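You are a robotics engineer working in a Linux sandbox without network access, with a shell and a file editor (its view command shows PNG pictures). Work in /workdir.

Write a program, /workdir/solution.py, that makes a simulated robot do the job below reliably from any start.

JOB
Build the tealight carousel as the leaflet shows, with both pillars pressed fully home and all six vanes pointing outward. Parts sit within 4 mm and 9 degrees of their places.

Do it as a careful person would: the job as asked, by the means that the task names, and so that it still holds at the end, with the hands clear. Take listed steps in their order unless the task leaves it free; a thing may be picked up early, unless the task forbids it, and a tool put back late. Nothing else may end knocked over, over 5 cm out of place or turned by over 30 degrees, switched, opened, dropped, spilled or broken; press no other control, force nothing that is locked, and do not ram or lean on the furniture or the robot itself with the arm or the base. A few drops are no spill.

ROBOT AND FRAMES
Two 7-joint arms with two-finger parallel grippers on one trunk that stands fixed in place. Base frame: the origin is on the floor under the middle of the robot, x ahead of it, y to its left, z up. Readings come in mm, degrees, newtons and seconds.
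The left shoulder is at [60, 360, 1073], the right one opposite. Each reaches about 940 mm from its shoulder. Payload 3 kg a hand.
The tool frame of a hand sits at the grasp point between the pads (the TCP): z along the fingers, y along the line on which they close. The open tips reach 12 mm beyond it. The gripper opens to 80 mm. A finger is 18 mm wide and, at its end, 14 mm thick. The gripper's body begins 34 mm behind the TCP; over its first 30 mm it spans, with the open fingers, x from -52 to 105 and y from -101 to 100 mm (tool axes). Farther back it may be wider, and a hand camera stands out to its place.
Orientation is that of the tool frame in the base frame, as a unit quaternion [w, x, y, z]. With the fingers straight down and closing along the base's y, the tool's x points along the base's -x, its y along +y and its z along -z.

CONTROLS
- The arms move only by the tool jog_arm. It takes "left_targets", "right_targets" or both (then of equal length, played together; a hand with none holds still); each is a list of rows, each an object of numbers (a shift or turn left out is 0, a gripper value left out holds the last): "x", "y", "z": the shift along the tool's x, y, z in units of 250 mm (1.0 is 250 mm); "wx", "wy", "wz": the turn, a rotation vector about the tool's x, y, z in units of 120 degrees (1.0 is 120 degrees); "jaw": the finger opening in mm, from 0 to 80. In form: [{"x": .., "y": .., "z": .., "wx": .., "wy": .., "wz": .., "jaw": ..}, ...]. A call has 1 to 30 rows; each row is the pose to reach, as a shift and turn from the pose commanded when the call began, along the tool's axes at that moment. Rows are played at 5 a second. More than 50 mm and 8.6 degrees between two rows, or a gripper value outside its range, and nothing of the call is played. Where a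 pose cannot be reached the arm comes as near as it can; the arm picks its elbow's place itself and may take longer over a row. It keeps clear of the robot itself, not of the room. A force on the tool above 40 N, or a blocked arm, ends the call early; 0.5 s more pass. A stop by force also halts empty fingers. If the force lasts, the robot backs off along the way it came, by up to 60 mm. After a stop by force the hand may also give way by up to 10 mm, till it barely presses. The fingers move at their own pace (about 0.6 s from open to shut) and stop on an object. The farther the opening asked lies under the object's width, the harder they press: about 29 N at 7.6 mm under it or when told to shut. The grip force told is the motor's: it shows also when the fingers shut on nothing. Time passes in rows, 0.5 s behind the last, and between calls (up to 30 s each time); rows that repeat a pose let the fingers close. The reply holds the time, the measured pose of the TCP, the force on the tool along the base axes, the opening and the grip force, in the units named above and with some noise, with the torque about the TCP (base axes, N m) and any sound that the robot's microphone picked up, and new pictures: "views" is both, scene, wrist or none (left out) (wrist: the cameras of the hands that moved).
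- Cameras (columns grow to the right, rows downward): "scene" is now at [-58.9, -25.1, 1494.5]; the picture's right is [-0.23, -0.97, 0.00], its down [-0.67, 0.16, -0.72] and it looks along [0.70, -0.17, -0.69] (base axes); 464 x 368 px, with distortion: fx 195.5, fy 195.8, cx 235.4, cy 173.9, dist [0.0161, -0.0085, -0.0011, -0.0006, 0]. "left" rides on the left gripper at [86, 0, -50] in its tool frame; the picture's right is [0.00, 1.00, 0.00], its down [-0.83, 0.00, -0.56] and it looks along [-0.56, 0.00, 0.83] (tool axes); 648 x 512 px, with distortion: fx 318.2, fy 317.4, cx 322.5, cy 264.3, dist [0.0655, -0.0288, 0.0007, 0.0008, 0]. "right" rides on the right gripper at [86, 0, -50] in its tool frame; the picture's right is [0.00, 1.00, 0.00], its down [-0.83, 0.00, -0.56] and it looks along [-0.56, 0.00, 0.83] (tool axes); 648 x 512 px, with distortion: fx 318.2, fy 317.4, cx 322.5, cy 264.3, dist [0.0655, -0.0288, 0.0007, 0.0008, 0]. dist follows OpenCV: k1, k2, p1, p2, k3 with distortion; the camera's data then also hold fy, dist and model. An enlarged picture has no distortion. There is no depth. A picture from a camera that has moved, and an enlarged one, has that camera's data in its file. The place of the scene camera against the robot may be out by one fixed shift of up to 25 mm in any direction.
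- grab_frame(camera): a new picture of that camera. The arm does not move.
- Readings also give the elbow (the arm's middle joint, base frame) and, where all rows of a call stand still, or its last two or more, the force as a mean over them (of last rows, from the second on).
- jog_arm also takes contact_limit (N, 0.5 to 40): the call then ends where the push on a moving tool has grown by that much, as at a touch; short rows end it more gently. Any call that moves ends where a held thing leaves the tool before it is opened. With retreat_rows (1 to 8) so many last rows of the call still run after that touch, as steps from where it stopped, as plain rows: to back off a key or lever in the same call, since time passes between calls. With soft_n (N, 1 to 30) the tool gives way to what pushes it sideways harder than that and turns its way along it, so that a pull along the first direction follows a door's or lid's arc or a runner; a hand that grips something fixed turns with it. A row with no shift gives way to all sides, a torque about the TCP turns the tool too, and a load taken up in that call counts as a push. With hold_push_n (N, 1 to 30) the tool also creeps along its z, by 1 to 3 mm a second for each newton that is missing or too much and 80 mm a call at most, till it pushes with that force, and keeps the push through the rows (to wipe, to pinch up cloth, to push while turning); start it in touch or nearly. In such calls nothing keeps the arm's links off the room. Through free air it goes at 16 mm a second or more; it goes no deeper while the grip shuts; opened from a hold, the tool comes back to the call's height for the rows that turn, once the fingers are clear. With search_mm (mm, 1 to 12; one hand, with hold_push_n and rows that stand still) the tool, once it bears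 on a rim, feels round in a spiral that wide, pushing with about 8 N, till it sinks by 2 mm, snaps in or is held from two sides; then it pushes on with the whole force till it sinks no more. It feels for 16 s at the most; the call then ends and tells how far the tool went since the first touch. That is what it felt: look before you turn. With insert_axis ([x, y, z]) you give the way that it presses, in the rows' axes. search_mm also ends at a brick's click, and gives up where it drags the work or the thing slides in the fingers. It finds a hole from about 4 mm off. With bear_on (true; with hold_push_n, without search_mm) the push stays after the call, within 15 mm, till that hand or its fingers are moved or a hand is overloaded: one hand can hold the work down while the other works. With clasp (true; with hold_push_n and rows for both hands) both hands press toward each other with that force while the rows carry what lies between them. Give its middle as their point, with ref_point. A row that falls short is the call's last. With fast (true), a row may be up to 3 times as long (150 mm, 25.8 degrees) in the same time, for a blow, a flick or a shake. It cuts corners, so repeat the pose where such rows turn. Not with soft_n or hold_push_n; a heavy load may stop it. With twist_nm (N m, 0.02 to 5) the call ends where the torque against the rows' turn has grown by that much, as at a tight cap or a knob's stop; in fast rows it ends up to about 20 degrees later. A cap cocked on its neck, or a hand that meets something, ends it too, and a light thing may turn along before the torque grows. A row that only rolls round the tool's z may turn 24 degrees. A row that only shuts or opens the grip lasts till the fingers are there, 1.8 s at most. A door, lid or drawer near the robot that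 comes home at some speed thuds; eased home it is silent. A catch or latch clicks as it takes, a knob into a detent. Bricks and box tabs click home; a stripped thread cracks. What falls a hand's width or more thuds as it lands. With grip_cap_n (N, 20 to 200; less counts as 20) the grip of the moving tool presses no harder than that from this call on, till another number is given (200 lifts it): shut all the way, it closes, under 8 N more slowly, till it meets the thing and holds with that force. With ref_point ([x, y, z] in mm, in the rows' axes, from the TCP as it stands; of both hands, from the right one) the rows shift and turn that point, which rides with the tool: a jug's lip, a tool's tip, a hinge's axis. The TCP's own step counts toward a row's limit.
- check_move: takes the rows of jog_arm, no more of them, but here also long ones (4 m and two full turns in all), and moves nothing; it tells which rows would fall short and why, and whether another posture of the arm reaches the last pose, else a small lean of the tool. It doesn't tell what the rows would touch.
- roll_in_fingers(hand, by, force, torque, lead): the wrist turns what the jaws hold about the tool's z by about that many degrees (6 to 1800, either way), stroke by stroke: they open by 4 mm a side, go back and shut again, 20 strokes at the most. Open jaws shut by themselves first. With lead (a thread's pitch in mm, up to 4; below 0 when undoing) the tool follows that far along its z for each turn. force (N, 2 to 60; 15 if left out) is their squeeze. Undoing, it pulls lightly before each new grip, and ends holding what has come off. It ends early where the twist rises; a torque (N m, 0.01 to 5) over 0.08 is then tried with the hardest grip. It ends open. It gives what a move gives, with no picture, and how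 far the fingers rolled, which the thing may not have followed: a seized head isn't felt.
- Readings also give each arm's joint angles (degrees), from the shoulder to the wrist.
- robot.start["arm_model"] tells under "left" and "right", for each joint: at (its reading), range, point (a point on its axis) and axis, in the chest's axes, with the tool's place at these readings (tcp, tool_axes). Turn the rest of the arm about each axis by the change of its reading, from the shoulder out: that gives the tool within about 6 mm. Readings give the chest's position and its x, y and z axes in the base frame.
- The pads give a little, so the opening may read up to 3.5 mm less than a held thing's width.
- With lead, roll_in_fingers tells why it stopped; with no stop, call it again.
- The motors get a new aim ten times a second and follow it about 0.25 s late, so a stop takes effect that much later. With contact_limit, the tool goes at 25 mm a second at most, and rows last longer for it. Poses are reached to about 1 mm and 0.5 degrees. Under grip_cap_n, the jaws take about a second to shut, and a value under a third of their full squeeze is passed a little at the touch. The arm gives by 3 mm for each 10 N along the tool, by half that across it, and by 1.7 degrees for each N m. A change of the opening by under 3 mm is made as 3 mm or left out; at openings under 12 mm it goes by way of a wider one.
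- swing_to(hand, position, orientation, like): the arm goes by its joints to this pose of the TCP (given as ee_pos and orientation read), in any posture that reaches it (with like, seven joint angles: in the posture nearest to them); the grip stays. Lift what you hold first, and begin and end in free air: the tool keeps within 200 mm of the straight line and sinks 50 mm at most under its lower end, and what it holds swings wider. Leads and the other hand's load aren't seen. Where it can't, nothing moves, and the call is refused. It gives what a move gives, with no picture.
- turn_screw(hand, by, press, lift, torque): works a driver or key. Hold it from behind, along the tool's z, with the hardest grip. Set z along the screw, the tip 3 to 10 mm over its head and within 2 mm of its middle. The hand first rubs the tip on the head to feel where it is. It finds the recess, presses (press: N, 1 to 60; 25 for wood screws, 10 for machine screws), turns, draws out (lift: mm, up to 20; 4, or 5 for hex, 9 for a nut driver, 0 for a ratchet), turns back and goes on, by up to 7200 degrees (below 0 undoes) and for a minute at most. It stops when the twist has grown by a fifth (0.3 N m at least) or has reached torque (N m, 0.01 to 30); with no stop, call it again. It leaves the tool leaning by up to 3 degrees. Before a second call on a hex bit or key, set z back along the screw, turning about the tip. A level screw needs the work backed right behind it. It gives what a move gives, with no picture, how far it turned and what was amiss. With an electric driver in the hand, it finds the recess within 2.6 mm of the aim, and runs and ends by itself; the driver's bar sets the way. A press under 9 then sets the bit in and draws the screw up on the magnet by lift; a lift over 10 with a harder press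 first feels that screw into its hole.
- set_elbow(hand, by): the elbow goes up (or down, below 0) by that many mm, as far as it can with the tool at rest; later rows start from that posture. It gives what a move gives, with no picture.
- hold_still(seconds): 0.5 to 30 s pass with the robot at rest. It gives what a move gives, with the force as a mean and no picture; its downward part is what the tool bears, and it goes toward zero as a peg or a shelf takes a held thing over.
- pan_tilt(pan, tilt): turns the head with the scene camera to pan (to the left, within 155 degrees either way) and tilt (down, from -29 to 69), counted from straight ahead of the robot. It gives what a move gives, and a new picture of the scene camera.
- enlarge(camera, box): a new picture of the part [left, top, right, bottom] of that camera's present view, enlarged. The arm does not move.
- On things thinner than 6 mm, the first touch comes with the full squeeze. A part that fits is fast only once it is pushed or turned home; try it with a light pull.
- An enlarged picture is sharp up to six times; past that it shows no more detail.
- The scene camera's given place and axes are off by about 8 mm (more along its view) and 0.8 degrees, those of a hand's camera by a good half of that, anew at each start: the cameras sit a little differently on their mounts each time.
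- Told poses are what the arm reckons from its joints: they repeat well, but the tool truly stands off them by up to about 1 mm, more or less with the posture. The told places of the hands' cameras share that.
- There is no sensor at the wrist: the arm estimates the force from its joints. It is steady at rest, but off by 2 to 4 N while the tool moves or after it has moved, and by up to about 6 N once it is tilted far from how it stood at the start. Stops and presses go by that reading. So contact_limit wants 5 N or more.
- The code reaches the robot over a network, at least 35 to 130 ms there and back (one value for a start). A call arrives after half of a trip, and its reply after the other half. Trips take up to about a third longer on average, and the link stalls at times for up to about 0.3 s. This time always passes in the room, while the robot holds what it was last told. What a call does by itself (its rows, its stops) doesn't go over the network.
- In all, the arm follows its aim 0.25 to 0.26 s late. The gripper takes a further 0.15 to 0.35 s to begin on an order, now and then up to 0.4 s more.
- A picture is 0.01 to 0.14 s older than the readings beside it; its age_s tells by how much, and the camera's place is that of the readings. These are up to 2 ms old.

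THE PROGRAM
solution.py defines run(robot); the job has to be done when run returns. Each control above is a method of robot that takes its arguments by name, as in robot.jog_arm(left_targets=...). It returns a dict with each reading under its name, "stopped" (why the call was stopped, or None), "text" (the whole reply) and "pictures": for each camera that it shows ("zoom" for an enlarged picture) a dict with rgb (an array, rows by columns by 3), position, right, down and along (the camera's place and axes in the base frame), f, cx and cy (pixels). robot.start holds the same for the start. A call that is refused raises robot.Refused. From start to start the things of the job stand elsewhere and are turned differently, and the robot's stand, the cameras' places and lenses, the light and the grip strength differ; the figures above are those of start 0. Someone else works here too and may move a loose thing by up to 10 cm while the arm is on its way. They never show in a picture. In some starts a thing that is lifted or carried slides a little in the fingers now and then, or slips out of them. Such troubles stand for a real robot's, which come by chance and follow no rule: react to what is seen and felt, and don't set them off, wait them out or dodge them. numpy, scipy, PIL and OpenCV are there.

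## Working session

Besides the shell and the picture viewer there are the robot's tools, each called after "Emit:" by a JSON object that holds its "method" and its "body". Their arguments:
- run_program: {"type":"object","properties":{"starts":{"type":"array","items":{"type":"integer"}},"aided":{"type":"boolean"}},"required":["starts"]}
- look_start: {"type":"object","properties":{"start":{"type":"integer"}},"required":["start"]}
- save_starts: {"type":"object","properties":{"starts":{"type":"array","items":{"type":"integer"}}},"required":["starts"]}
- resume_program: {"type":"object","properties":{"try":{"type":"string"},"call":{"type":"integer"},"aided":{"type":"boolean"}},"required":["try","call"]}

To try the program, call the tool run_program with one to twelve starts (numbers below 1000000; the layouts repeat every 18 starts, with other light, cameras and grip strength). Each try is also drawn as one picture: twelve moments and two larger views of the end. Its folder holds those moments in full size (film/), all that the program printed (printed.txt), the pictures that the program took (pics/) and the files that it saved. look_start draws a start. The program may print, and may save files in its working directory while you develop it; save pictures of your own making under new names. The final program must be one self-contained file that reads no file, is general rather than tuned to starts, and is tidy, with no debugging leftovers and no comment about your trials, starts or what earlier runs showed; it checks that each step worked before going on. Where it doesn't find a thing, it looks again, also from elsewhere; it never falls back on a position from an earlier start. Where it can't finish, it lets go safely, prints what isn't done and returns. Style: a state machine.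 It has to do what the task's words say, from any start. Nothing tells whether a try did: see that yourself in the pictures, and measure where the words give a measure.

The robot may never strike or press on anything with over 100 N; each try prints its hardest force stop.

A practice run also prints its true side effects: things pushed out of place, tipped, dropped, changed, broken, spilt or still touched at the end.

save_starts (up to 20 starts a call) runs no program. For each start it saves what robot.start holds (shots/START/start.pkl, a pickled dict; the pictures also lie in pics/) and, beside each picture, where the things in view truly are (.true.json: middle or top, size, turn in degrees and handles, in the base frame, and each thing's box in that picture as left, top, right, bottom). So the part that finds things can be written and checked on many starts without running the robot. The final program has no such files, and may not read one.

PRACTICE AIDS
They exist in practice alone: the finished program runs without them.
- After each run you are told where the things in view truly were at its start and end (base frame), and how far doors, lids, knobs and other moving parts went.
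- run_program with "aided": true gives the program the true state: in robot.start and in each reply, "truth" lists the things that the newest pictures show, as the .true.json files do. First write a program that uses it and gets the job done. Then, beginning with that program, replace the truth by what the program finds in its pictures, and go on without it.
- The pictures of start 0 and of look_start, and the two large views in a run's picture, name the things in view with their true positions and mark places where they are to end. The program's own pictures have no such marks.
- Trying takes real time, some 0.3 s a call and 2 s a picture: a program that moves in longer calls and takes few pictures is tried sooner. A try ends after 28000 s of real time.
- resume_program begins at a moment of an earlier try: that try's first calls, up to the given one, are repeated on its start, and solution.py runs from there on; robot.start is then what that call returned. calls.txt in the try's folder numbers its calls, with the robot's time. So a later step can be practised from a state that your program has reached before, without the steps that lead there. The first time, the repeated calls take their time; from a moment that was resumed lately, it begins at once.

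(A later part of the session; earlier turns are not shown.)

```bash
cd /workdir && cat src/i_machine.py
```

```text
# ---------------------------------------------------------------------------------------------------------------------
# The state machine
# ---------------------------------------------------------------------------------------------------------------------

HOVER, NEAR = 25.0, 4.0
TOUCH, PRESS, DRAG_PUSH = 8.0, 30.0, 5.0
MOST_TWIST = 30.0
MOST_PICKS, MOST_MISHAPS = 10, 25
# Where an insertion is tried in turn: along and across the sight of the camera that looks on from the side.
TRIALS = [(0, 0), (0, 0), (2, 0), (-2, 0), (0, 2), (0, -2), (4, 0), (-4, 0), (0, 4), (0, -4)]
# Where the parts that spin freely are taken to turn them: height and width.
SPIN_GRIPS = {TURNTABLE: (SPINDLE_TOP - 6, 5.6), HUB: (HUB_TOP + 25, 16.0)}


class Builder:
    """Each state is a method that does one step, checks it and returns the next state."""

    def __init__(self, robot):
        self.cell = Cell(robot)
        self.seats = leaflet()
        self.stock, self.planner = Stock(self.cell, self.seats), Planner(self.cell)
        self.seat = self.hand = self.plan = self.outlook = None
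        self.picks, self.spins, self.mishaps, self.inspected = {}, {}, 0, False

    def run(self):
        state = self.survey
        while state:
            try:
                state = state()
            except Mishap as mishap:
                print(f"While in state '{state.__name__}': {mishap}.")
                self.mishaps += 1
                state = self.recover if self.mishaps < MOST_MISHAPS else self.finish

    # States

    def survey(self):
        self.stock.survey()
        if not self.seats[0].part:
            raise Mishap("the base is not in sight")
        self.inspected = True
        return self.choose

    def choose(self):
        """Settles on the next step of the leaflet."""
        cell = self.cell
        seat = self.seat = self.next_seat()
        if seat and not seat.part:
            self.outlook = self.planner.outlook(seat.shape, seat.pose(), seat.depth + HOVER)
        for hand in cell.hands:
            if hand.load:
                self.hand = hand
                return self.route
        if seat is None:
            return self.survey if not self.inspected else self.spin if self.spin_needed() else self.finish
        if seat.part:
            return self.press
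        if self.spin_needed():
            return self.spin
        self.picks[seat] = self.picks.get(seat, 0) + 1
        if self.picks[seat] > MOST_PICKS:
            return self.finish
        parts = [part for part in cell.parts if part.shape is seat.shape and not part.seat]
        if not parts:
            raise Mishap(f"no {seat.shape.name} is in sight")
        goals = [other.pose() for other in self.seats if other.shape is seat.shape and not other.part]
        self.plan = self.planner.next_pick(parts, goals, self.outlook[0])
        if self.plan.cost > min(costs.min() for costs in self.outlook[0].values()) + AWKWARD:
            drag = self.planner.drag(self.plan.part, self.outlook[0])
            if drag.cost < min(self.plan.cost, BLOCKED):
                self.plan = drag
                return self.drag
        if self.plan.cost >= BLOCKED:
            raise Mishap(f"there is no way to get at a {seat.shape.name}")
        return self.approach

    def approach(self):
        """Brings the open hand before the part, and looks whether that lies as it was thought to."""
        cell, pick = self.cell, self.plan
        hand, part, expected = pick.hand, pick.part, pick.part.pose @ pick.approach
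        cell.set_jaws(hand, pick.opening + PLAY)
        self.go_near(hand, backed(expected), pick.posture)
        self.look_at(hand, part)
        self.hand, self.inspected = hand, False
        if length(step_between(expected, part.pose @ pick.approach)) > 6:
            return self.choose
        return self.square_up if pick.skew[2] > MOST_TWIST else self.grasp

    def square_up(self):
        """Turns a part that lies too much askew for a grasp, by half shutting the fingers around it."""
        cell, pick = self.cell, self.plan
        cell.slide_freely(pick.hand, backed(pick.part.pose @ pick.approach, 2.0), 5.0, contact_limit=TOUCH)
        cell.set_jaws(pick.hand, span(pick.width, pick.skew[0], 5.0))
        self.open_and_leave(pick.hand)
        cell.parts.remove(pick.part)
        return self.survey

    def drag(self):
        """Pulls a flat part out of a corner."""
        cell, (_, touch, pull) = self.cell, self.plan
        hand, part = touch.hand, touch.part
        cell.set_jaws(hand, 0)
        self.go_near(hand, backed(part.pose @ touch.approach), touch.posture)
        self.look_at(hand, part)
        cell.slide_freely(hand, raised(part.pose @ touch.approach, 3.0), 5.0, contact_limit=TOUCH)
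        cell.press_down(hand, DRAG_PUSH, np.zeros(3), 8)
        cell.press_down(hand, DRAG_PUSH, pull, 25)
        cell.slide(hand, raised(hand.tool, DRAG_LIFT), 5.0)
        cell.slide(hand, backed(hand.tool, BACK_OFF - DRAG_LIFT))
        cell.parts.remove(part)
        return self.survey

    def grasp(self):
        cell, pick, hand, part = self.cell, self.plan, self.hand, self.plan.part
        self.planner.failures.append(part.pose @ pick.approach)
        self.close_on(hand, part, pick.approach, pick.width)
        part.pose = hand.tool @ inverse(pick.grip)
        hand.take(part)
        cell.slide_freely(hand, raised(hand.tool), 8.0)
        roll, _, twist = pick.skew
        if not self.sees(hand, part, np.add(IN_FINGERS, (twist / 20, roll / 20, 0, roll / 4, 0, twist / 4))):
            cell.slide(hand, raised(hand.tool, -LIFT), 4.0, contact_limit=TOUCH)
            self.let_go(hand)
            raise Mishap(f"the {part.shape.name} didn't lie in the fingers as it should")
        self.planner.failures.pop()
        return self.route

    def route(self):
        """Chooses for the load between its seat, a stop on the table and the other hand."""
        planner, hand, seat = self.planner, self.hand, self.seat
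        shape, other = hand.load.shape, self.cell.other(hand)
        if seat is None or seat.shape is not shape or seat.part:
            options = [(planner.stop(hand, np.zeros(len(shape.usual))), self.put_down)]
        else:
            held, lying = self.outlook
            spins = GRASPS[shape].spins
            needs_spin = (shape in SPIN_GRIPS) * (heading(spins).round() % (360 / max(shape.symmetry, 1)) != 0)
            options = [(planner.seating(hand, seat.pose() @ spins, 3.0 * needs_spin, seat.depth + HOVER), self.insert)]
            if STOP_COST + lying.min(initial=np.inf) < options[0][0].cost:
                options.append((planner.stop(hand, lying), self.put_down))
            if SWAP_COST + held[other].min() < min(plan.cost for plan, _ in options):
                options.append((planner.swap(hand, held), self.hand_over))
        self.plan, state = min(options, key=lambda option: option[0].cost)
        if self.plan.cost >= BLOCKED:
            raise Mishap(f"there is no way on for the {shape.name}")
        return state

    def put_down(self):
        hand, move, part = self.hand, self.plan, self.hand.load
        self.go_near(hand, raised(move.pose) @ hand.grip, move.posture)
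        self.sees(hand, part, IN_FINGERS)
        self.cell.slide(hand, raised(move.pose, -1.5) @ hand.grip, 4.0, contact_limit=TOUCH)
        self.let_go(hand)
        part.pose = move.pose
        return self.choose

    def hand_over(self):
        cell, swap, giver, part = self.cell, self.plan, self.hand, self.hand.load
        taker = cell.other(giver)
        cell.set_jaws(taker, swap.width + PLAY)
        cell.travel(giver, swap.giver)
        cell.travel(taker, swap.taker)
        self.stock.register(taker, part)
        if not self.sees(taker, part, (2, 2, 2, 2, 6, 2), giver):
            raise Mishap(f"the {part.shape.name} can't be made out between the hands")
        self.close_on(taker, part, swap.grip, swap.width)
        giver.drop()
        taker.take(part)
        self.hand = taker
        self.open_and_leave(giver)
        self.sees(taker, part, IN_FINGERS)
        cell.park(giver)
        return self.route

    def insert(self):
        """Lines the load up over each gate of its seat and lowers it through, feeling for anything in the way."""
        cell, hand, seat, move = self.cell, self.hand, self.seat, self.plan
        spin = inverse(seat.pose()) @ move.pose

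        def tool_at(height, offset=(0, 0, 0)):
            return shift(offset) @ seat.pose(height) @ spin @ hand.grip

        def line_up(gate, offset):
            for _ in range(3):
                cell.slide_freely(hand, tool_at(gate + NEAR, offset), 5.0, contact_limit=2 * TOUCH)
                self.measure_seat(hand.load, gate)
                error = step_between(tool_at(gate + NEAR, offset) @ inverse(hand.grip), hand.load.pose)
                if length(error * (1, 1, 0, 0.4, 0.4, 0.2)) < 0.7:
                    break

        def passes(gate, goal, offset):
            line_up(gate, offset)
            if goal > 0:
                cell.slide(hand, tool_at(gate - 8, offset), 2.0, contact_limit=TOUCH)
            if goal < 0 or seat.misfit(hand.load.pose)[1] < gate - 6:
                cell.slide(hand, tool_at(goal, offset), 2.0, contact_limit=TOUCH * (2 if seat.shape is PILLAR else 1))
            return seat.misfit(hand.load.pose)[1] < max(goal, 0) + seat.drop

        hover = tool_at(seat.depth + HOVER)
        # From straight above, the beam hides its pins from the hand's own camera.
        self.go_near(hand, shift(-50 * X) @ hover @ shift(35 * X) if seat.shape is BEAM else hover, move.posture)
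        self.stock.register(hand)
        if seat.shape is BEAM:
            self.stock.measure({guide.part: BUILT_IN[guide.shape] for guide in seat.guides}, [hand], seat.sights())
            cell.slide_freely(hand, tool_at(seat.depth + HOVER), contact_limit=2 * TOUCH)
        self.post_observer(hand, move.posture)
        self.measure_seat(hand.load, seat.depth + HOVER / 2)
        if length(step_between(hand.tool, tool_at(seat.depth + HOVER))) > 18:
            raise Mishap(f"the {seat.shape.name} or its place has moved")
        sight = unit((origin(seat.pose()) - origin(cell.other(hand).camera)) * (1, 1, 0))
        offsets = np.array(TRIALS) @ (sight, np.cross(Z, sight))
        for gate, goal in zip(seat.gates, [gate + NEAR for gate in seat.gates[1:]] + [-0.8]):
            if not any(passes(gate, goal, offset) for offset in offsets):
                cell.slide(hand, tool_at(seat.depth + HOVER))
                raise Mishap(f"the {seat.shape.name} won't go in")
        return self.release

    def release(self):
        cell, hand, seat, part = self.cell, self.hand, self.seat, self.hand.load
        self.let_go(hand)
        if part.shape is not PILLAR:
            part.pose = raised(part.pose, -seat.misfit(part.pose)[1]) @ about(Y, VANE_DROOP * (part.shape is VANE))
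        self.measure_seat(part, 0.0)
        if not seat.holds(part):
            raise Mishap(f"the {seat.shape.name} doesn't sit right")
        seat.fill(part)
        return self.choose

    def press(self):
        """Presses the pillar home with a fingertip on its pin."""
        cell, seat = self.cell, self.seat
        self.picks[seat] = self.picks.get(seat, 0) + 1
        if self.picks[seat] > MOST_PICKS:
            return self.finish
        pick = self.planner.poke(seat.part, (PILLAR_HEIGHT + PIN_HEIGHT) * Z)
        if pick.cost >= BLOCKED:
            raise Mishap("there is no way to get at the top of the pillar")
        hand = self.hand = pick.hand
        cell.set_jaws(hand, 0)
        self.go_near(hand, backed(seat.part.pose @ pick.approach), pick.posture)
        self.stock.register(hand)
        cell.slide_freely(hand, backed(seat.part.pose @ pick.approach, 3.0), 8.0, contact_limit=TOUCH)
        cell.press_down(hand, PRESS, np.zeros(3), 20)
        seat.part.pose = seat.pose(np.clip(seat.misfit(hand.tool @ inverse(pick.grip))[1], 0, seat.depth))
        cell.slide(hand, backed(hand.tool))
        self.post_observer(hand, hand.posture)
        self.measure_seat(seat.part, 0.0)
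        seat.pressed = seat.misfit(seat.part.pose)[1] < 0.8
        self.inspected = False
        return self.choose

    def spin(self):
        """Turns the turntable or the hub on its axis."""
        cell, (seat, degrees) = self.cell, self.spin_needed()
        part, self.spins[seat] = seat.part, self.spins.get(seat, 0) + 1
        degrees, pick = min(((way, self.planner.spin(part, *SPIN_GRIPS[part.shape], way))
                             for way in {degrees, degrees - 360 * np.sign(degrees) * (abs(degrees) > 120)}),
                            key=lambda option: option[1].cost)
        if pick.cost >= BLOCKED:
            raise Mishap(f"there is no way to turn the {part.shape.name}")
        hand = self.hand = pick.hand
        cell.set_jaws(hand, pick.width + PLAY)
        self.go_near(hand, backed(part.pose @ pick.grip), pick.posture)
        self.stock.register(hand)
        points = around(carry(part.pose, HUB_TOP * Z)[0], 50)
        self.stock.measure({part: BUILT_IN[part.shape]}, [hand], np.vstack([points, origin(part.pose @ pick.grip)]))
        self.close_on(hand, part, pick.grip, pick.width)
        turned = part.pose @ about(Z, np.linspace(0, degrees, int(abs(degrees) / 7) + 3))
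        if cell.jog(hand, turned @ inverse(part.pose) @ hand.tool):
            raise Mishap(f"the {part.shape.name} won't turn")
        part.move_to(turned[-1])
        self.open_and_leave(hand)
        self.stock.measure({part: BUILT_IN[part.shape]}, [hand], points)
        self.inspected = False
        return self.choose

    def recover(self):
        """Gets the hands out of whatever they were in the middle of."""
        cell = self.cell
        for hand in cell.hands:
            if not hand.load and cell.gap(hand) < PLAY / 2 + 2:
                self.open_and_leave(hand)
            for _ in range(4):
                if cell.gap(hand) < PLAY / 2:
                    cell.slide(hand, raised(hand.tool, 20.0), 5.0, contact_limit=2 * TOUCH)
        for hand in cell.hands:
            if hand.load and not self.sees(hand, hand.load, np.multiply(IN_FINGERS, 2)) and self.finds_stop(hand):
                return self.put_down
        return self.survey

    def finish(self):
        for hand in self.cell.hands:
            try:
                if hand.load and self.finds_stop(hand):
                    self.put_down()
                self.cell.park(hand)
            except Mishap as mishap:
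                print(f"While clearing the hands: {mishap}.")
        missing = [seat.shape.name for seat in self.seats if not seat.done]
        print("Not in place: " + ", ".join(missing) + "." if missing else "The carousel is built.")

    # What the states share

    def next_seat(self):
        """An open seat of the leaflet's first unfinished step.

        Of the trees' seats it is the nearer one, of the vanes' the one that least overhangs the way to the loose vanes.
        """
        seats = [seat for seat in self.seats if not seat.done]
        seats = [seat for seat in seats if seat.shape is seats[0].shape]
        spots = [part.centre - 60 * X for part in self.cell.at_rest() if part.shape is VANE and not part.seat]

        def drawback(seat):
            if seat.shape is VANE:
                return sum(np.exp(-length((carry(seat.pose(), 80 * X)[0] - spot)[:2]) / 60) for spot in spots)
            return seat.pose()[0, 3] if seat.shape is TREE else 0

        return min(seats, key=drawback, default=None)

    def spin_needed(self):
        """The seat whose part has to be turned before the next step, and by how much.

        A tree's hole has to face the robot. Before the hub goes on and at the end, the leaflet's picture counts.
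        """
        shape = self.seat.shape if self.seat else None
        if shape in (TREE, HUB, None):
            seat = self.seat.parent if shape else self.seats[-1].parent
            degrees = heading(inverse(seat.part.pose) @ seat.pose()) + np.arange(0, 360, 90 if shape is TREE else 360 / seat.shape.symmetry)
            degrees = (degrees + 180) % 360 - 180
            costs = (seat.part.pose @ about(Z, degrees) @ self.seat.place)[:, 0, 3] if shape is TREE else np.abs(degrees)
            if abs(degrees[costs.argmin()]) > (15 if shape is TREE else 3) and self.spins.get(seat, 0) < 4:
                return seat, degrees[costs.argmin()]
        return None

    def finds_stop(self, hand):
        """Plans to put the hand's load down anywhere on the table, and tells whether that can be done."""
        self.hand, self.plan = hand, self.planner.stop(hand, np.zeros(len(hand.load.shape.usual)))
        return self.plan.cost < BLOCKED

    def go_near(self, hand, tool, posture):
        """Brings the tool to a pose near the one that it has in the posture."""
        self.cell.travel(hand, hand.arm.solve(tool[None], posture[None])[0][0], posture)

    def close_on(self, hand, part, approach, width):
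        self.cell.slide_freely(hand, part.pose @ approach, 5.0, contact_limit=TOUCH)
        self.cell.set_jaws(hand, 0)
        if not width - 4.5 < hand.opening < width + 3:
            raise Mishap(f"the {hand.name} fingers stand at {hand.opening:.1f} mm, not on the {part.shape.name}")

    def let_go(self, hand):
        hand.drop()
        self.open_and_leave(hand)

    def open_and_leave(self, hand):
        self.cell.set_jaws(hand, min(hand.opening + PLAY, 80))
        self.cell.slide(hand, backed(hand.tool), 8.0)

    def look_at(self, hand, part):
        if not self.sees(hand, part, RESTING):
            self.cell.parts.remove(part)
            raise Mishap(f"the {part.shape.name} is not where it was")

    def sees(self, hand, part, slack, *helpers):
        """Measures the part, and tells whether the pictures bear its pose out."""
        support = self.stock.measure({part: slack}, [hand, *helpers], around(part.centre, part.shape.radius + 12))
        return support[part] > SEEN

    def post_observer(self, hand, posture):
        """Brings the other hand's camera to where it sees the seat from the side."""
        seat, observer = self.seat, self.cell.other(hand)
        leaving = hand.arm.solve(backed(hand.arm.forward(posture))[None], posture[None])[0][0]
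        vantages = self.planner.vantage(observer, seat.sights(), seat.part, [posture, leaving])
        if not any(self.cell.try_travel(observer, vantage) for vantage in vantages):
            raise Mishap(f"the {observer.name} camera can't get a view")
        self.stock.register(observer)

    def measure_seat(self, part, height):
        """Measures the part against what bears it, with both cameras."""
        seat, hand = self.seat, self.hand
        loose = {guide.part: BUILT_IN[guide.shape] for guide in seat.guides}
        loose[part], reach = (IN_FINGERS, 3.0) if hand.load else (LET_GO, 5.0)
        points = np.vstack([around(origin(seat.pose(height)), 45), seat.sights(), carry(part.pose, part.shape.corners)])
        support = self.stock.measure(loose, [hand, self.cell.other(hand)], points, reach)
        if support.pop(part) < 0.42:
            raise Mishap(f"the {part.shape.name} is not where it should be")
        if max(support.values()) < 0.42:
            raise Mishap(f"the place for the {part.shape.name} is not where it was")


def run(robot):
    Builder(robot).run()
```

```bash
cd /workdir && cat src/b_parts.py
```

```text
# ---------------------------------------------------------------------------------------------------------------------
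# Models of the parts, of the bench and of the hands
# ---------------------------------------------------------------------------------------------------------------------


class Mark:
    """A closed outline on a face of a lump: the mouth of a chamfered hole, or a patch of colour."""

    def __init__(self, loop, colour, chamfer=0.0, up=1):
        self.colour, self.corners, self.centre = colour, loop, loop.mean(0)
        edges = np.stack([loop, np.roll(loop, -1, 0)], axis=1)
        normal = np.tile(up * Z, (len(loop), 1))
        self.edges, self.must_face, self.must_not_face = edges, normal, -normal
        if chamfer:
            inward = unit(self.centre - edges.mean(1))
            width = length(self.centre - edges.mean(1)).mean()
            mouth = self.centre + (edges - self.centre) * (1 + chamfer / width)
            self.edges = np.concatenate([edges - chamfer * up * Z, mouth])
            self.must_face = np.concatenate([inward + normal, normal])
            self.must_not_face = np.concatenate([-normal, inward + normal])


def hole(radius, z, centre=(0, 0), chamfer=1.0, up=1):
    return Mark(circle(radius, z, centre, 24), "shade", chamfer, up)


def square_hole(side, pose, chamfer=1.0):
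    corners = np.array([(1, 1, 0), (-1, 1, 0), (-1, -1, 0), (1, -1, 0)]) * side / 2
    return Mark(carry(pose, corners), "shade", chamfer)


class Shape:
    """A kind of thing. It is the same after a turn about its z by 360 / symmetry degrees; 0 stands for round.

    usual and fallen list which of its directions may point up while it lies on a level top; racked lists the poses
    that it may have in the racks.
    """

    def __init__(self, name, lumps, marks=(), symmetry=1, usual=(Z,), fallen=(), racked=()):
        self.name, self.lumps, self.marks, self.symmetry, self.racked = name, lumps, marks, symmetry, racked
        self.pieces = [lump for lump in lumps if lump.colour] + list(marks)
        self.colours = np.array([piece.colour for piece in self.pieces])
        self.corners = np.concatenate([lump.corners for lump in lumps])
        self.centre = (self.corners.min(0) + self.corners.max(0)) / 2
        self.radius = length(self.corners - self.centre).max()
        self.solids = joined([lump.solids for lump in lumps])
        self.usual = [self.grounded(levelled(up)) for up in usual]
        self.fallen = [self.grounded(levelled(up)) for up in fallen]

    def grounded(self, poses):
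        return shift(np.multiply.outer(-carry(poses, self.corners)[..., 2].min(-1), Z)) @ poses

    def dots(self):
        """Points spread over the coloured surfaces, by colour."""
        found = {}
        for piece in self.pieces:
            if isinstance(piece, Lump):
                points = piece.skin(self.radius / 14)
                points = points - 0.5 * unit(points - piece.centre)
            else:
                points = piece.centre + np.concatenate([(piece.corners - piece.centre) * k for k in (0.95, 0.5)])
            if piece.colour not in ("shade", "metal"):
                found.setdefault(piece.colour, []).append(points)
        found = {colour: RANDOM.permutation(np.concatenate(points)) for colour, points in found.items()}
        weights = {colour: len(points) ** 0.5 for colour, points in found.items()}
        return {colour: found[colour][:int(64 * w / sum(weights.values()))] for colour, w in weights.items()}


class Body:
    """A thing at a pose. Once built in it knows its seat; while it is held, grip is the tool's pose in its frame."""

    def __init__(self, shape, pose):
        self.shape, self.pose, self.seat, self.grip = shape, pose, None, None

    @property
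    def pivot(self):
        """The frame in which it is apt to shift and turn."""
        return shift(origin(self.pose)) if self.grip is None else self.pose @ self.grip

    @property
    def riders(self):
        """The parts that are built directly on it."""
        return [seat.part for seat in self.seat.children if seat.part] if self.seat else []

    @property
    def markers(self):
        """The riders that show how it is turned."""
        return [rider for rider in self.riders if rider.shape in (TREE, VANE)]

    def move_to(self, pose, but=()):
        """Moves it together with what is built on it."""
        for rider in self.riders:
            if rider not in but:
                rider.move_to(pose @ inverse(self.pose) @ rider.pose, but)
        self.pose = pose

    @property
    def may_be_brushed(self):
        return self.seat is None and self.shape in (TEALIGHT, BEAM, HUB, VANE)

    @property
    def centre(self):
        return carry(self.pose, self.shape.centre)[0]

    @property
    def solids(self):
        return self.shape.solids.at(self.pose)


def tipped(*degrees):
    return [about(Y, a)[:3, 2] for a in degrees]


RACK_TOP = 23.8
BASE_TOP, RING_HEIGHT = 24.3, 5.5
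RINGS = [(x, y) for x in (-40.0, 40.0) for y in (-61.0, 61.0)]
PILLAR_X = 72.0
BASE = Shape(
    "base",
    [lathe([(98, 1), (99.7, 3.8), (99.7, BASE_TOP - 2), (97.4, BASE_TOP)], "walnut", corners=48)]
    + [lathe([(21.7, BASE_TOP), (21.7, BASE_TOP + RING_HEIGHT)], "brass", ring) for ring in RINGS],
    [hole(3, BASE_TOP, (0, 0), 1.5)] + [hole(4.05, BASE_TOP, (x, 0), 1.5) for x in (-PILLAR_X, PILLAR_X)],
    symmetry=2)

CUP_TOP = 14.5
TEALIGHT = Shape(
    "tealight",
    [lathe([(19, 0), (19, CUP_TOP)], "metal"), lathe([(0.7, CUP_TOP), (0.7, 16)], corners=8)],
    [Mark(circle(18.6, CUP_TOP), "red")],
    symmetry=0, fallen=tipped(180, 90))

DISC_TOP, TREE_X, SPINDLE_TOP = 32.5, 30.0, 210.0
TURNTABLE = Shape(
    "turntable",
    [lathe([(43, DISC_TOP - 9), (44, DISC_TOP - 8), (44, DISC_TOP - 1), (43, DISC_TOP)], "white", corners=48),
     lathe([(7, DISC_TOP), (7, 117.7), (3.6, 127)], "wood"),
     lathe([(2.8, 127), (2.8, SPINDLE_TOP - 2.3), (1.5, SPINDLE_TOP)], "brass", corners=16),
     lathe([(1.5, 0), (2.8, 2), (2.8, DISC_TOP - 9)], "brass", corners=16)],
    [hole(9, DISC_TOP, (x, 0), 0.8) for x in (-TREE_X, TREE_X)],
    symmetry=2, usual=tipped(0, 29.3), fallen=tipped(103))

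TREE = Shape(
    "tree",
    [lathe([(13.4, 13.3), (13.4, 23), (8.4, 31)], "green"),
     lathe([(10.5, 31), (10.5, 37.3), (5.6, 46)], "green"),
     lathe([(7.4, 46), (0.3, 63.3)], "green"),
     lathe([(7.8, 0), (8.6, 0.8), (8.6, 13.3)], "walnut")],
    symmetry=0, fallen=tipped(101, 68))

PILLAR_HEIGHT = 128.0
PILLAR = Shape(
    "pillar",
    [lathe([(6.9, 11), (8, 18), (8, 110), (7, 117)], "wood"),
     lathe([(9.5, 0), (9.5, 7.8), (7.7, 11)], "wood"),
     lathe([(7.4, 117), (9.5, 120.3), (9.5, PILLAR_HEIGHT)], "wood"),
     lathe([(3, PILLAR_HEIGHT), (3, 149), (1.7, 150.3)], "wood", corners=16),
     lathe([(2.6, -17.8), (4, -16.4), (4, 0)], "wood", corners=16)],
    symmetry=0, usual=(), fallen=tipped(90), racked=[shift((x, 0, RACK_TOP)) for x in range(-105, 106, 15)])

BEAM_TOP = 10.0
BEAM = Shape(
    "beam",
    [box((-86, 86), (-11, 11), (0, BEAM_TOP), "walnut", bevel=0.9)],
    [hole(3.3, z, (x, 0), 1.8, up) for x in (-PILLAR_X, 0, PILLAR_X) for z, up in ((BEAM_TOP, 1), (0, -1))],
    symmetry=2, fallen=[Y])

FINIAL = Shape("finial", [lathe([(9, 0), (9, 12.9), (8, 18), (3, 26)], "red")], symmetry=0, fallen=tipped(95))

HUB_TOP = 16.0
VANE_SEATS = about(Z, np.arange(0, 360, 60.0)) @ shift((22, 0, HUB_TOP))
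HUB = Shape(
    "hub",
    [lathe([(28, 0), (29, 1), (29, HUB_TOP - 1), (28, HUB_TOP)], "red", corners=48),
     lathe([(8, HUB_TOP), (8, 34), (4, 40)], "red")],
    [square_hole(5.2, seat) for seat in VANE_SEATS],
    symmetry=6, fallen=tipped(135))

VANE_DROOP = 3.5
BLADE = shift((0, 0, 6.25)) @ about(X, 28.0)
BLADE_EDGE = [(30.5, 10.3), (82.5, 18.6), (87.2, 16.5), (89.7, 12.2)]
VANE = Shape(
    "vane",
    [Lump(np.array([(x, s * y, z) for x, y in BLADE_EDGE for s in (-1, 1) for z in (-0.9, 0.9)]), "wood", BLADE),
     box((-3.7, 31.7), (-3.4, 3.4), (0, 12.6), "wood"),
     box((-2.35, 2.35), (-2.35, 2.35), (-13, 0), "wood")],
    usual=[(0.14, -0.99, 0.1), (-0.19, -0.46, 0.87), (-0.12, 0.47, -0.88)],
    fallen=[(0, 0.73, -0.69), (0, -0.88, 0.47)],
    racked=[shift((x, -385, RACK_TOP)) @ about(Z, yaw) @ about(Y, VANE_DROOP)
            for x in range(-175, 86, 13) for yaw in (-90.0, 90.0)])

# What stands fixed on the bench and around it, counted from the middle of the pillar rack's underside.
RACKS = Shape("racks", [
    box((-124.6, 124.6), (-17.6, 17.6), (0, RACK_TOP), "wood"),
    box((-194, 104), (-396.3, -373.7), (0, RACK_TOP), "wood"),
    box((-120.2, 105.2), (163.1, 206.9), (0, 33), "wood")])
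BENCH = Shape("bench", [box((-250, 500), (-622, 1200), (-40, 0))])
LEAFLET = shift((143, 0, 0)) @ about(Y, 30.0)
SURROUNDINGS = Shape("surroundings", [
    box((-900, 500), (-700, -622), (-700, 900)),
    box((-1200, -405), (-700, -562), (335, 420)),
    box((330, 500), (-700, 1200), (0, 900)),
    box((0, 40), (-432, -10), (0, 330), pose=LEAFLET),
    box((0, 40), (189, 620), (0, 400), pose=LEAFLET),
    *(lathe([(radius, 33), (radius, top)], centre=(x, 185), corners=12)
      for x, radius, top in ((-100, 8, 58), (-42, 13, 81), (16, 12, 89), (77, 16.5, 127))),
    box((-85, 125), (255, 1200), (0, 110)),
    box((-205, -115), (250, 1200), (0, 35))])

PAD_TIP = 12.0
PALM = [box((-20, 20), (-101, 101), (-105, -34)),
        box((-53, -20), (-16, 16), (-78, -44)),
        lathe([(44, -270), (44, -105)], corners=16),
        box((-25, 25), (-92, 60), (-150, -105))]
CAMERA_MOUNT = [box((73, 107), (-14, 14), (-78, -45)),
                box((-35, 35), (-8, 8), (-7, 7), pose=shift((50, 0, -82)) @ about(Y, -24.0))]


def finger(side, opening):
    pose = about(Z, 90.0 - 90 * side) @ shift((0, opening / 2, 0))
    return [box((-9.2, 9.2), (-PAD_TIP, 5.5), (0, 14), pose=pose @ about(X, -90.0), rounding=4.5),
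            box((-10, 10), (-4, 4), (-11, 11), pose=pose @ shift((0, 16, -14)) @ about(X, 30.0)),
            box((-10.5, 10.5), (9, 26), (-34, -22), pose=pose)]


@functools.cache
def hand_shape(opening, camera=True):
    return Shape("hand", finger(1, opening) + finger(-1, opening) + PALM + CAMERA_MOUNT * camera)


def hand_solids(tools, openings):
    """The solids of a hand at each tool pose. The first is one pad, the fourth the other."""
    shut = hand_shape(0).solids
    sides = np.array([1, 1, 1, -1, -1, -1] + [0] * len(PALM + CAMERA_MOUNT))
    spread = shift(np.multiply.outer(openings, sides)[..., None] * Y / 2)
    return shut._replace(poses=tools[..., None, :, :] @ spread @ shut.poses)


PAD_EDGE = [(9.2, -5), (9.2, 5.6), (8.1, 10.1), (5.6, PAD_TIP)]
OPEN_PADS = Shape("pads", [
    Lump(np.array([(s * x, y, z) for x, z in PAD_EDGE for s in (-1, 1) for y in (40, 48.9)]), "black", about(Z, side))
    for side in (0.0, 180.0)])
```

```bash
cd /workdir && cat src/f_cell.py
```

```text
# ---------------------------------------------------------------------------------------------------------------------
# The robot at its bench: readings, moves and pictures
# ---------------------------------------------------------------------------------------------------------------------

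CAMERA_PLACE = np.array([86.0, 0, -50])
DOWNWARD = frame(-X, Y, -Z)
TRAVEL_GAP = 14.0


class Mishap(Exception):
    """A step didn't work out. The state machine takes stock and tries anew."""


class NoWay(Mishap):
    """A move couldn't be begun."""


def camera_turn(picture):
    return frame(picture["right"], picture["down"], picture["along"])


class Hand:
    """A gripper with its arm and its camera. The sag is how the tool stands off its told pose in the present posture."""

    def __init__(self, name, start):
        self.name = name
        self.arm = Arm(start["arm_model"][name], frame(*start["chest axes"], start["chest position"]))
        self.side = np.sign(self.arm.points[0, 1])
        self.lens = {key: value for key, value in start["pictures"][name].items() if key != "rgb"}
        self.frame_size = np.array(start["pictures"][name]["rgb"].shape[1::-1])
        self.mount = inverse(self.arm.tool) @ camera_turn(self.lens)
        self.mount[:3, 3] = CAMERA_PLACE
        self.mount_error, self.sag, self.cast = HERE, HERE, np.zeros(2)
        self.load, self.grip_width = None, 0.0
        self.read(start)

    def read(self, reply):
        w, x, y, z = reply[f"{self.name}_orientation"]
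        self.reckon(frame(*Rotation.from_quat([x, y, z, w]).as_matrix().T, reply[f"{self.name}_ee_pos"]), self.sag)
        self.posture, self.force = np.array(reply[f"{self.name}_joint angles"]), np.array(reply[f"{self.name}_ft_force"])
        self.opening = reply[f"{self.name}_width"]

    def reckon(self, told, sag):
        self.told, self.sag, self.tool = told, sag, sag @ told
        if self.load:
            self.load.pose = self.tool @ inverse(self.grip)

    def take(self, load):
        """Notes that the hand holds the load where that now is."""
        self.load, self.grip_width, load.grip = load, self.opening, inverse(load.pose) @ self.tool

    def drop(self):
        self.load.grip = self.load = None

    @property
    def grip(self):
        return self.load.grip

    @property
    def camera(self):
        return self.tool @ self.mount @ self.mount_error

    def bodies(self, camera=True):
        return [Body(hand_shape(round(self.opening), camera), self.tool)] + self.arm.bodies(self.posture)

    def solids(self, postures, openings=None):
        """The arm, the hand and, unless openings are given, the present load, in each posture."""
        tools = self.arm.forward(postures)
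        groups = [hand_solids(tools, self.opening if openings is None else openings), self.arm.solids(postures)]
        if self.load and openings is None:
            groups.append(self.load.shape.solids.at(tools @ inverse(self.grip)))
        return joined(groups)

    def window(self, points):
        """The box of the camera's picture that holds the points."""
        local = carry(inverse(self.camera), points)
        plane = np.clip(local[:, :2] / np.maximum(local[:, 2:], 10), -1.1, 1.1)
        plane *= 1 + np.polyval([self.lens["dist"][1], self.lens["dist"][0], 0], np.square(plane).sum(1))[:, None]
        pixels = np.clip(plane * self.lens["f"] + (self.lens["cx"], self.lens["cy"]), 0, self.frame_size)
        size = self.frame_size * np.clip(((np.ptp(pixels, axis=0) + 16) / self.frame_size).max(), 1 / 6, 1)
        low = np.clip((pixels.min(0) + pixels.max(0) - size) / 2, 0, self.frame_size - size)
        return np.concatenate([low, low + size]).astype(int).tolist()


def effort(a, b):
    return length((a - b) * (2, 2, 1.5, 1.5, 0.8, 0.8, 0.5))


def legs(arm, start, end):
    """The line between two postures, cut into legs of rows that a jog can take."""
    tools = arm.forward(np.linspace(start, end, 41))
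    steps = step_between(tools[:-1], tools[1:])
    count = int(40 * max(length(steps[:, :3]).max() / 42, length(steps[:, 3:]).max() / 7.5, effort(start, end) / 1000)) + 1
    rows = np.linspace(start, end, count + 1)[1:]
    return np.array_split(rows, count // 14 + 1) if effort(start, end) > 0.3 else []


def way_stations(arm, ends, count):
    """Postures that may lie on a way between the two ends: above or beside either, or high up between them."""
    near, between = np.repeat(ends, count, 0), ends[0] + RANDOM.uniform(0, 1, (count, 1)) * (ends[1] - ends[0])
    rises = np.tile(np.linspace(40, 280, count), 2)[:, None]
    above = (shift(rises * RANDOM.uniform((-0.4, -0.2, 1), (0, 0.2, 1), (2 * count, 3))
                   - np.outer(RANDOM.choice([0, 0, 70], 2 * count), X)) @ arm.forward(near)
             @ shift(np.outer(RANDOM.choice([0, 0, 60], 2 * count), -Z)))
    beside = nudged(arm.forward(near), RANDOM.uniform(-1, 1, (2 * count, 6)) * (80, 110, 40, 12, 12, 12)
                    + (-50, 0, 40, 0, 0, 0))
    high = arm.forward(between)
    high[:, :3, 3] = origin(high) * Y + RANDOM.uniform((480, -150, 950), (700, 150, 1200), (count, 3))
    postures, reached = arm.solve(np.concatenate([above, beside, high]), np.concatenate([near, near, between]))
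    return postures[reached]


class Cell:
    """The robot, and what it knows of the things around it."""

    def __init__(self, robot):
        self.robot = robot
        self.left, self.right = self.hands = Hand("left", robot.start), Hand("right", robot.start)
        self.fixtures, self.parts, self.top, self.settled = [], [], None, False

    def other(self, hand):
        return self.left if hand is self.right else self.right

    def scene(self, *but):
        return [body for body in self.fixtures + self.parts if body not in but]

    def at_rest(self, *but):
        """What stands or lies on the bench."""
        return self.scene(self.left.load, self.right.load, *but)

    def stands_in_hole(self, part):
        bearers = [body.solids for body in self.at_rest(part) if body.shape in (RACKS, BASE, HUB)]
        return clearances(part.shape.solids.at(part.pose[None]), joined(bearers)).min() < -3

    def gap(self, hand):
        """How far the hand and its load are from the things at rest and from the other hand."""
        movers = joined([body.solids for body in hand.bodies()[:1] + [hand.load] if body]).at(HERE[None])
        other = self.other(hand)
        return clearances(movers, joined([body.solids for body in self.at_rest()] + [other.solids(other.posture)])).min()

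    def call(self, control, **arguments):
        try:
            reply = getattr(self.robot, control)(**arguments)
        except self.robot.Refused as refusal:
            raise NoWay(f"{control} was refused: {refusal}") from None
        self.settled = control == "hold_still"
        for hand in self.hands:
            hand.read(reply)
        for hand in self.hands:
            slipped_out = f"({hand.name} hand): the held thing left" in (reply["stopped"] or "")
            if hand.load and (slipped_out or hand.opening < 0.6 < hand.grip_width - 0.4):
                self.parts.remove(hand.load)
                hand.drop()
                raise Mishap(f"the {hand.name} hand has lost its load")
        return reply

    def settle(self):
        if not self.settled:
            self.call("hold_still", seconds=0.5)

    def set_jaws(self, hand, opening):
        for _ in range(2):
            self.call("jog_arm", **{f"{hand.name}_targets": [{"jaw": float(opening)}] * 4})
            if hand.opening > opening - 1.5 and (opening == 0 or hand.opening < opening + 3.5):
                break

    def slide(self, hand, goal, stride=20.0, **guards):
        """Moves the tool straight to the goal, by the stride in each row. Returns why it stopped short, if it did."""
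        step = step_between(hand.tool, goal)
        count = min(int(max(length(step[:3]) / stride, length(step[3:]) / 7)) + 1, 29)
        return self.jog(hand, nudged(hand.tool, np.outer([*range(1, count + 1), count], step / count)), **guards)

    def jog(self, hand, tools, **guards):
        rows = step_between(HERE, inverse(hand.tool) @ tools) / np.repeat([250, 120], 3)
        rows = [dict(zip(("x", "y", "z", "wx", "wy", "wz"), row)) for row in rows.tolist()]
        return self.call("jog_arm", **{f"{hand.name}_targets": rows}, **guards)["stopped"]

    def press_down(self, hand, force, pull, rows):
        """Bears down with the force for so many rows, while the tool is shifted sideways by the pull."""
        tools = shift(np.outer(np.linspace(0, 1, rows), pull)) @ hand.tool
        return self.jog(hand, tools, hold_push_n=force, insert_axis=(-Z @ hand.tool[:3, :3]).tolist())

    def slide_freely(self, hand, goal, stride=20.0, **guards):
        stopped = self.slide(hand, goal, stride, **guards)
        if length(step_between(hand.tool, goal)) > (2.5 if stopped else 6):
            raise Mishap(f"the {hand.name} hand was held up: {stopped}")

    def clear_posture(self, hand, tool):
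        """A posture with the tool at this pose, or above it where that is too near to things; None if there is none."""
        postures, usable = hand.arm.solve(shift(np.outer((0, 50, 100, 160, 220), Z)) @ tool)
        for body in self.at_rest():
            usable &= clearances(hand.solids(postures), body.solids, 25.0).min(1) >= 25
        return postures[usable.argmax()] if usable.any() else None

    def park(self, hand):
        posture = self.clear_posture(hand, shift((610 if hand.load else 540, hand.side * 440, 1060)) @ DOWNWARD)
        if posture is not None:
            self.follow(hand, self.way(hand, posture))

    def travel(self, hand, posture, *further):
        """Brings the arm into the posture. The other one, if empty, makes room for that and for the further postures."""
        other = self.other(hand)
        gap = clearances(hand.solids(np.array([posture, *further])), other.solids(other.posture), 30.0).min()
        if gap < 25 and not other.load:
            self.park(other)
        elif gap < 0:
            raise NoWay(f"the {other.name} hand is in the way")
        try:
            way = self.way(hand, posture)
        except NoWay:
            if other.load:
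                raise
            self.park(other)
            way = self.way(hand, posture)
        self.follow(hand, way)

    def try_travel(self, hand, posture):
        try:
            self.travel(hand, posture)
        except NoWay:
            return False
        return True

    def follow(self, hand, way):
        """Jogs the tool along the legs of the way. A swing may take any detour, so it only mends the arm's posture."""
        for leg in way:
            hand.reckon(hand.told, HERE)
            tools = hand.arm.forward(leg)
            stopped = self.jog(hand, tools)
            if not stopped and hand.arm.apart(hand.posture, leg[-1]) > 25:
                stopped = self.swing(hand, leg[-1])
            if stopped or length(step_between(tools[-1], hand.tool)) > 8:
                raise Mishap(f"the {hand.name} arm was held up: {stopped}")

    def swing(self, hand, posture):
        tool = hand.arm.forward(posture)
        orientation = np.roll(Rotation.from_matrix(tool[:3, :3]).as_quat(), 1)
        with contextlib.suppress(NoWay):
            return self.call("swing_to", hand=hand.name, position=origin(tool).tolist(), orientation=orientation.tolist(),
                             like=posture.tolist())["stopped"]

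    def way(self, hand, goal):
        """The legs of a short way to the goal that keeps the travel gap, or what gap its ends have."""
        arm, other = hand.arm, self.other(hand)
        others = joined([body.solids for body in self.at_rest()] + [other.solids(other.posture)])
        ends = np.array([arm.solve(hand.told[None], hand.posture[None])[0][0], goal])
        needed = clearances(hand.solids(ends), others, TRAVEL_GAP).min(0) - 1.5
        front = min(carry(self.fixtures[1].pose, BENCH.corners)[:, 0].min() + 30 if hand.load else 0,
                    origin(arm.forward(ends))[:, 0].min() - 5)

        def clear(postures):
            over_bench = origin(arm.forward(postures))[:, 0] > front
            return over_bench & (clearances(hand.solids(postures), others, TRAVEL_GAP) >= needed).all(1)

        def passable(a, b):
            return clear(np.linspace(a, b, int(effort(a, b) / 2.5) + 3)).all()

        if passable(*ends):
            return legs(arm, *ends)
        for count in (6, 10, 16, 24):
            stops = way_stations(arm, ends, count)
            stops = np.concatenate([ends, stops[clear(stops)]])
            i, j = np.triu_indices(len(stops), 1)
            for share in (0.5, 0.2, 0.8):
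                hopeful = clear(stops[i] + share * (stops[j] - stops[i]))
                i, j = i[hopeful], j[hopeful]
            costs = np.zeros((len(stops), len(stops)))
            costs[i, j] = costs[j, i] = effort(stops[i], stops[j]) + 12
            for _ in range(60):
                onward = csgraph.dijkstra(costs, indices=1, return_predecessors=True)[1]
                path = [0]
                while onward[path[-1]] >= 0:
                    path.append(onward[path[-1]])
                blocked = [(i, j) for i, j in itertools.pairwise(path) if not passable(stops[i], stops[j])]
                if not blocked:
                    break
                for i, j in blocked:
                    costs[i, j] = costs[j, i] = 0
            if len(path) > 1 and not blocked:
                return [leg for i, j in itertools.pairwise(path) for leg in legs(arm, stops[i], stops[j])]
        raise NoWay(f"no free way for the {hand.name} arm")

    def look(self, hand, points=None):
        """A picture from the hand's camera, enlarged to these points if any are given."""
        self.settle()
        box_ = [0, 0, *hand.frame_size.tolist()] if points is None else hand.window(points)
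        picture = self.robot.enlarge(camera=hand.name, box=box_)["pictures"]["zoom"]
        # The picture's axes tell the tool's orientation more finely than the readings do.
        hand.reckon(frame(*hand.mount[:3, :3] @ camera_turn(picture)[:3, :3].T, origin(hand.told)), hand.sag)
        return View(picture, hand.camera, hand.name, hand.cast, hand.bodies(False)[:1] + self.other(hand).bodies())
```

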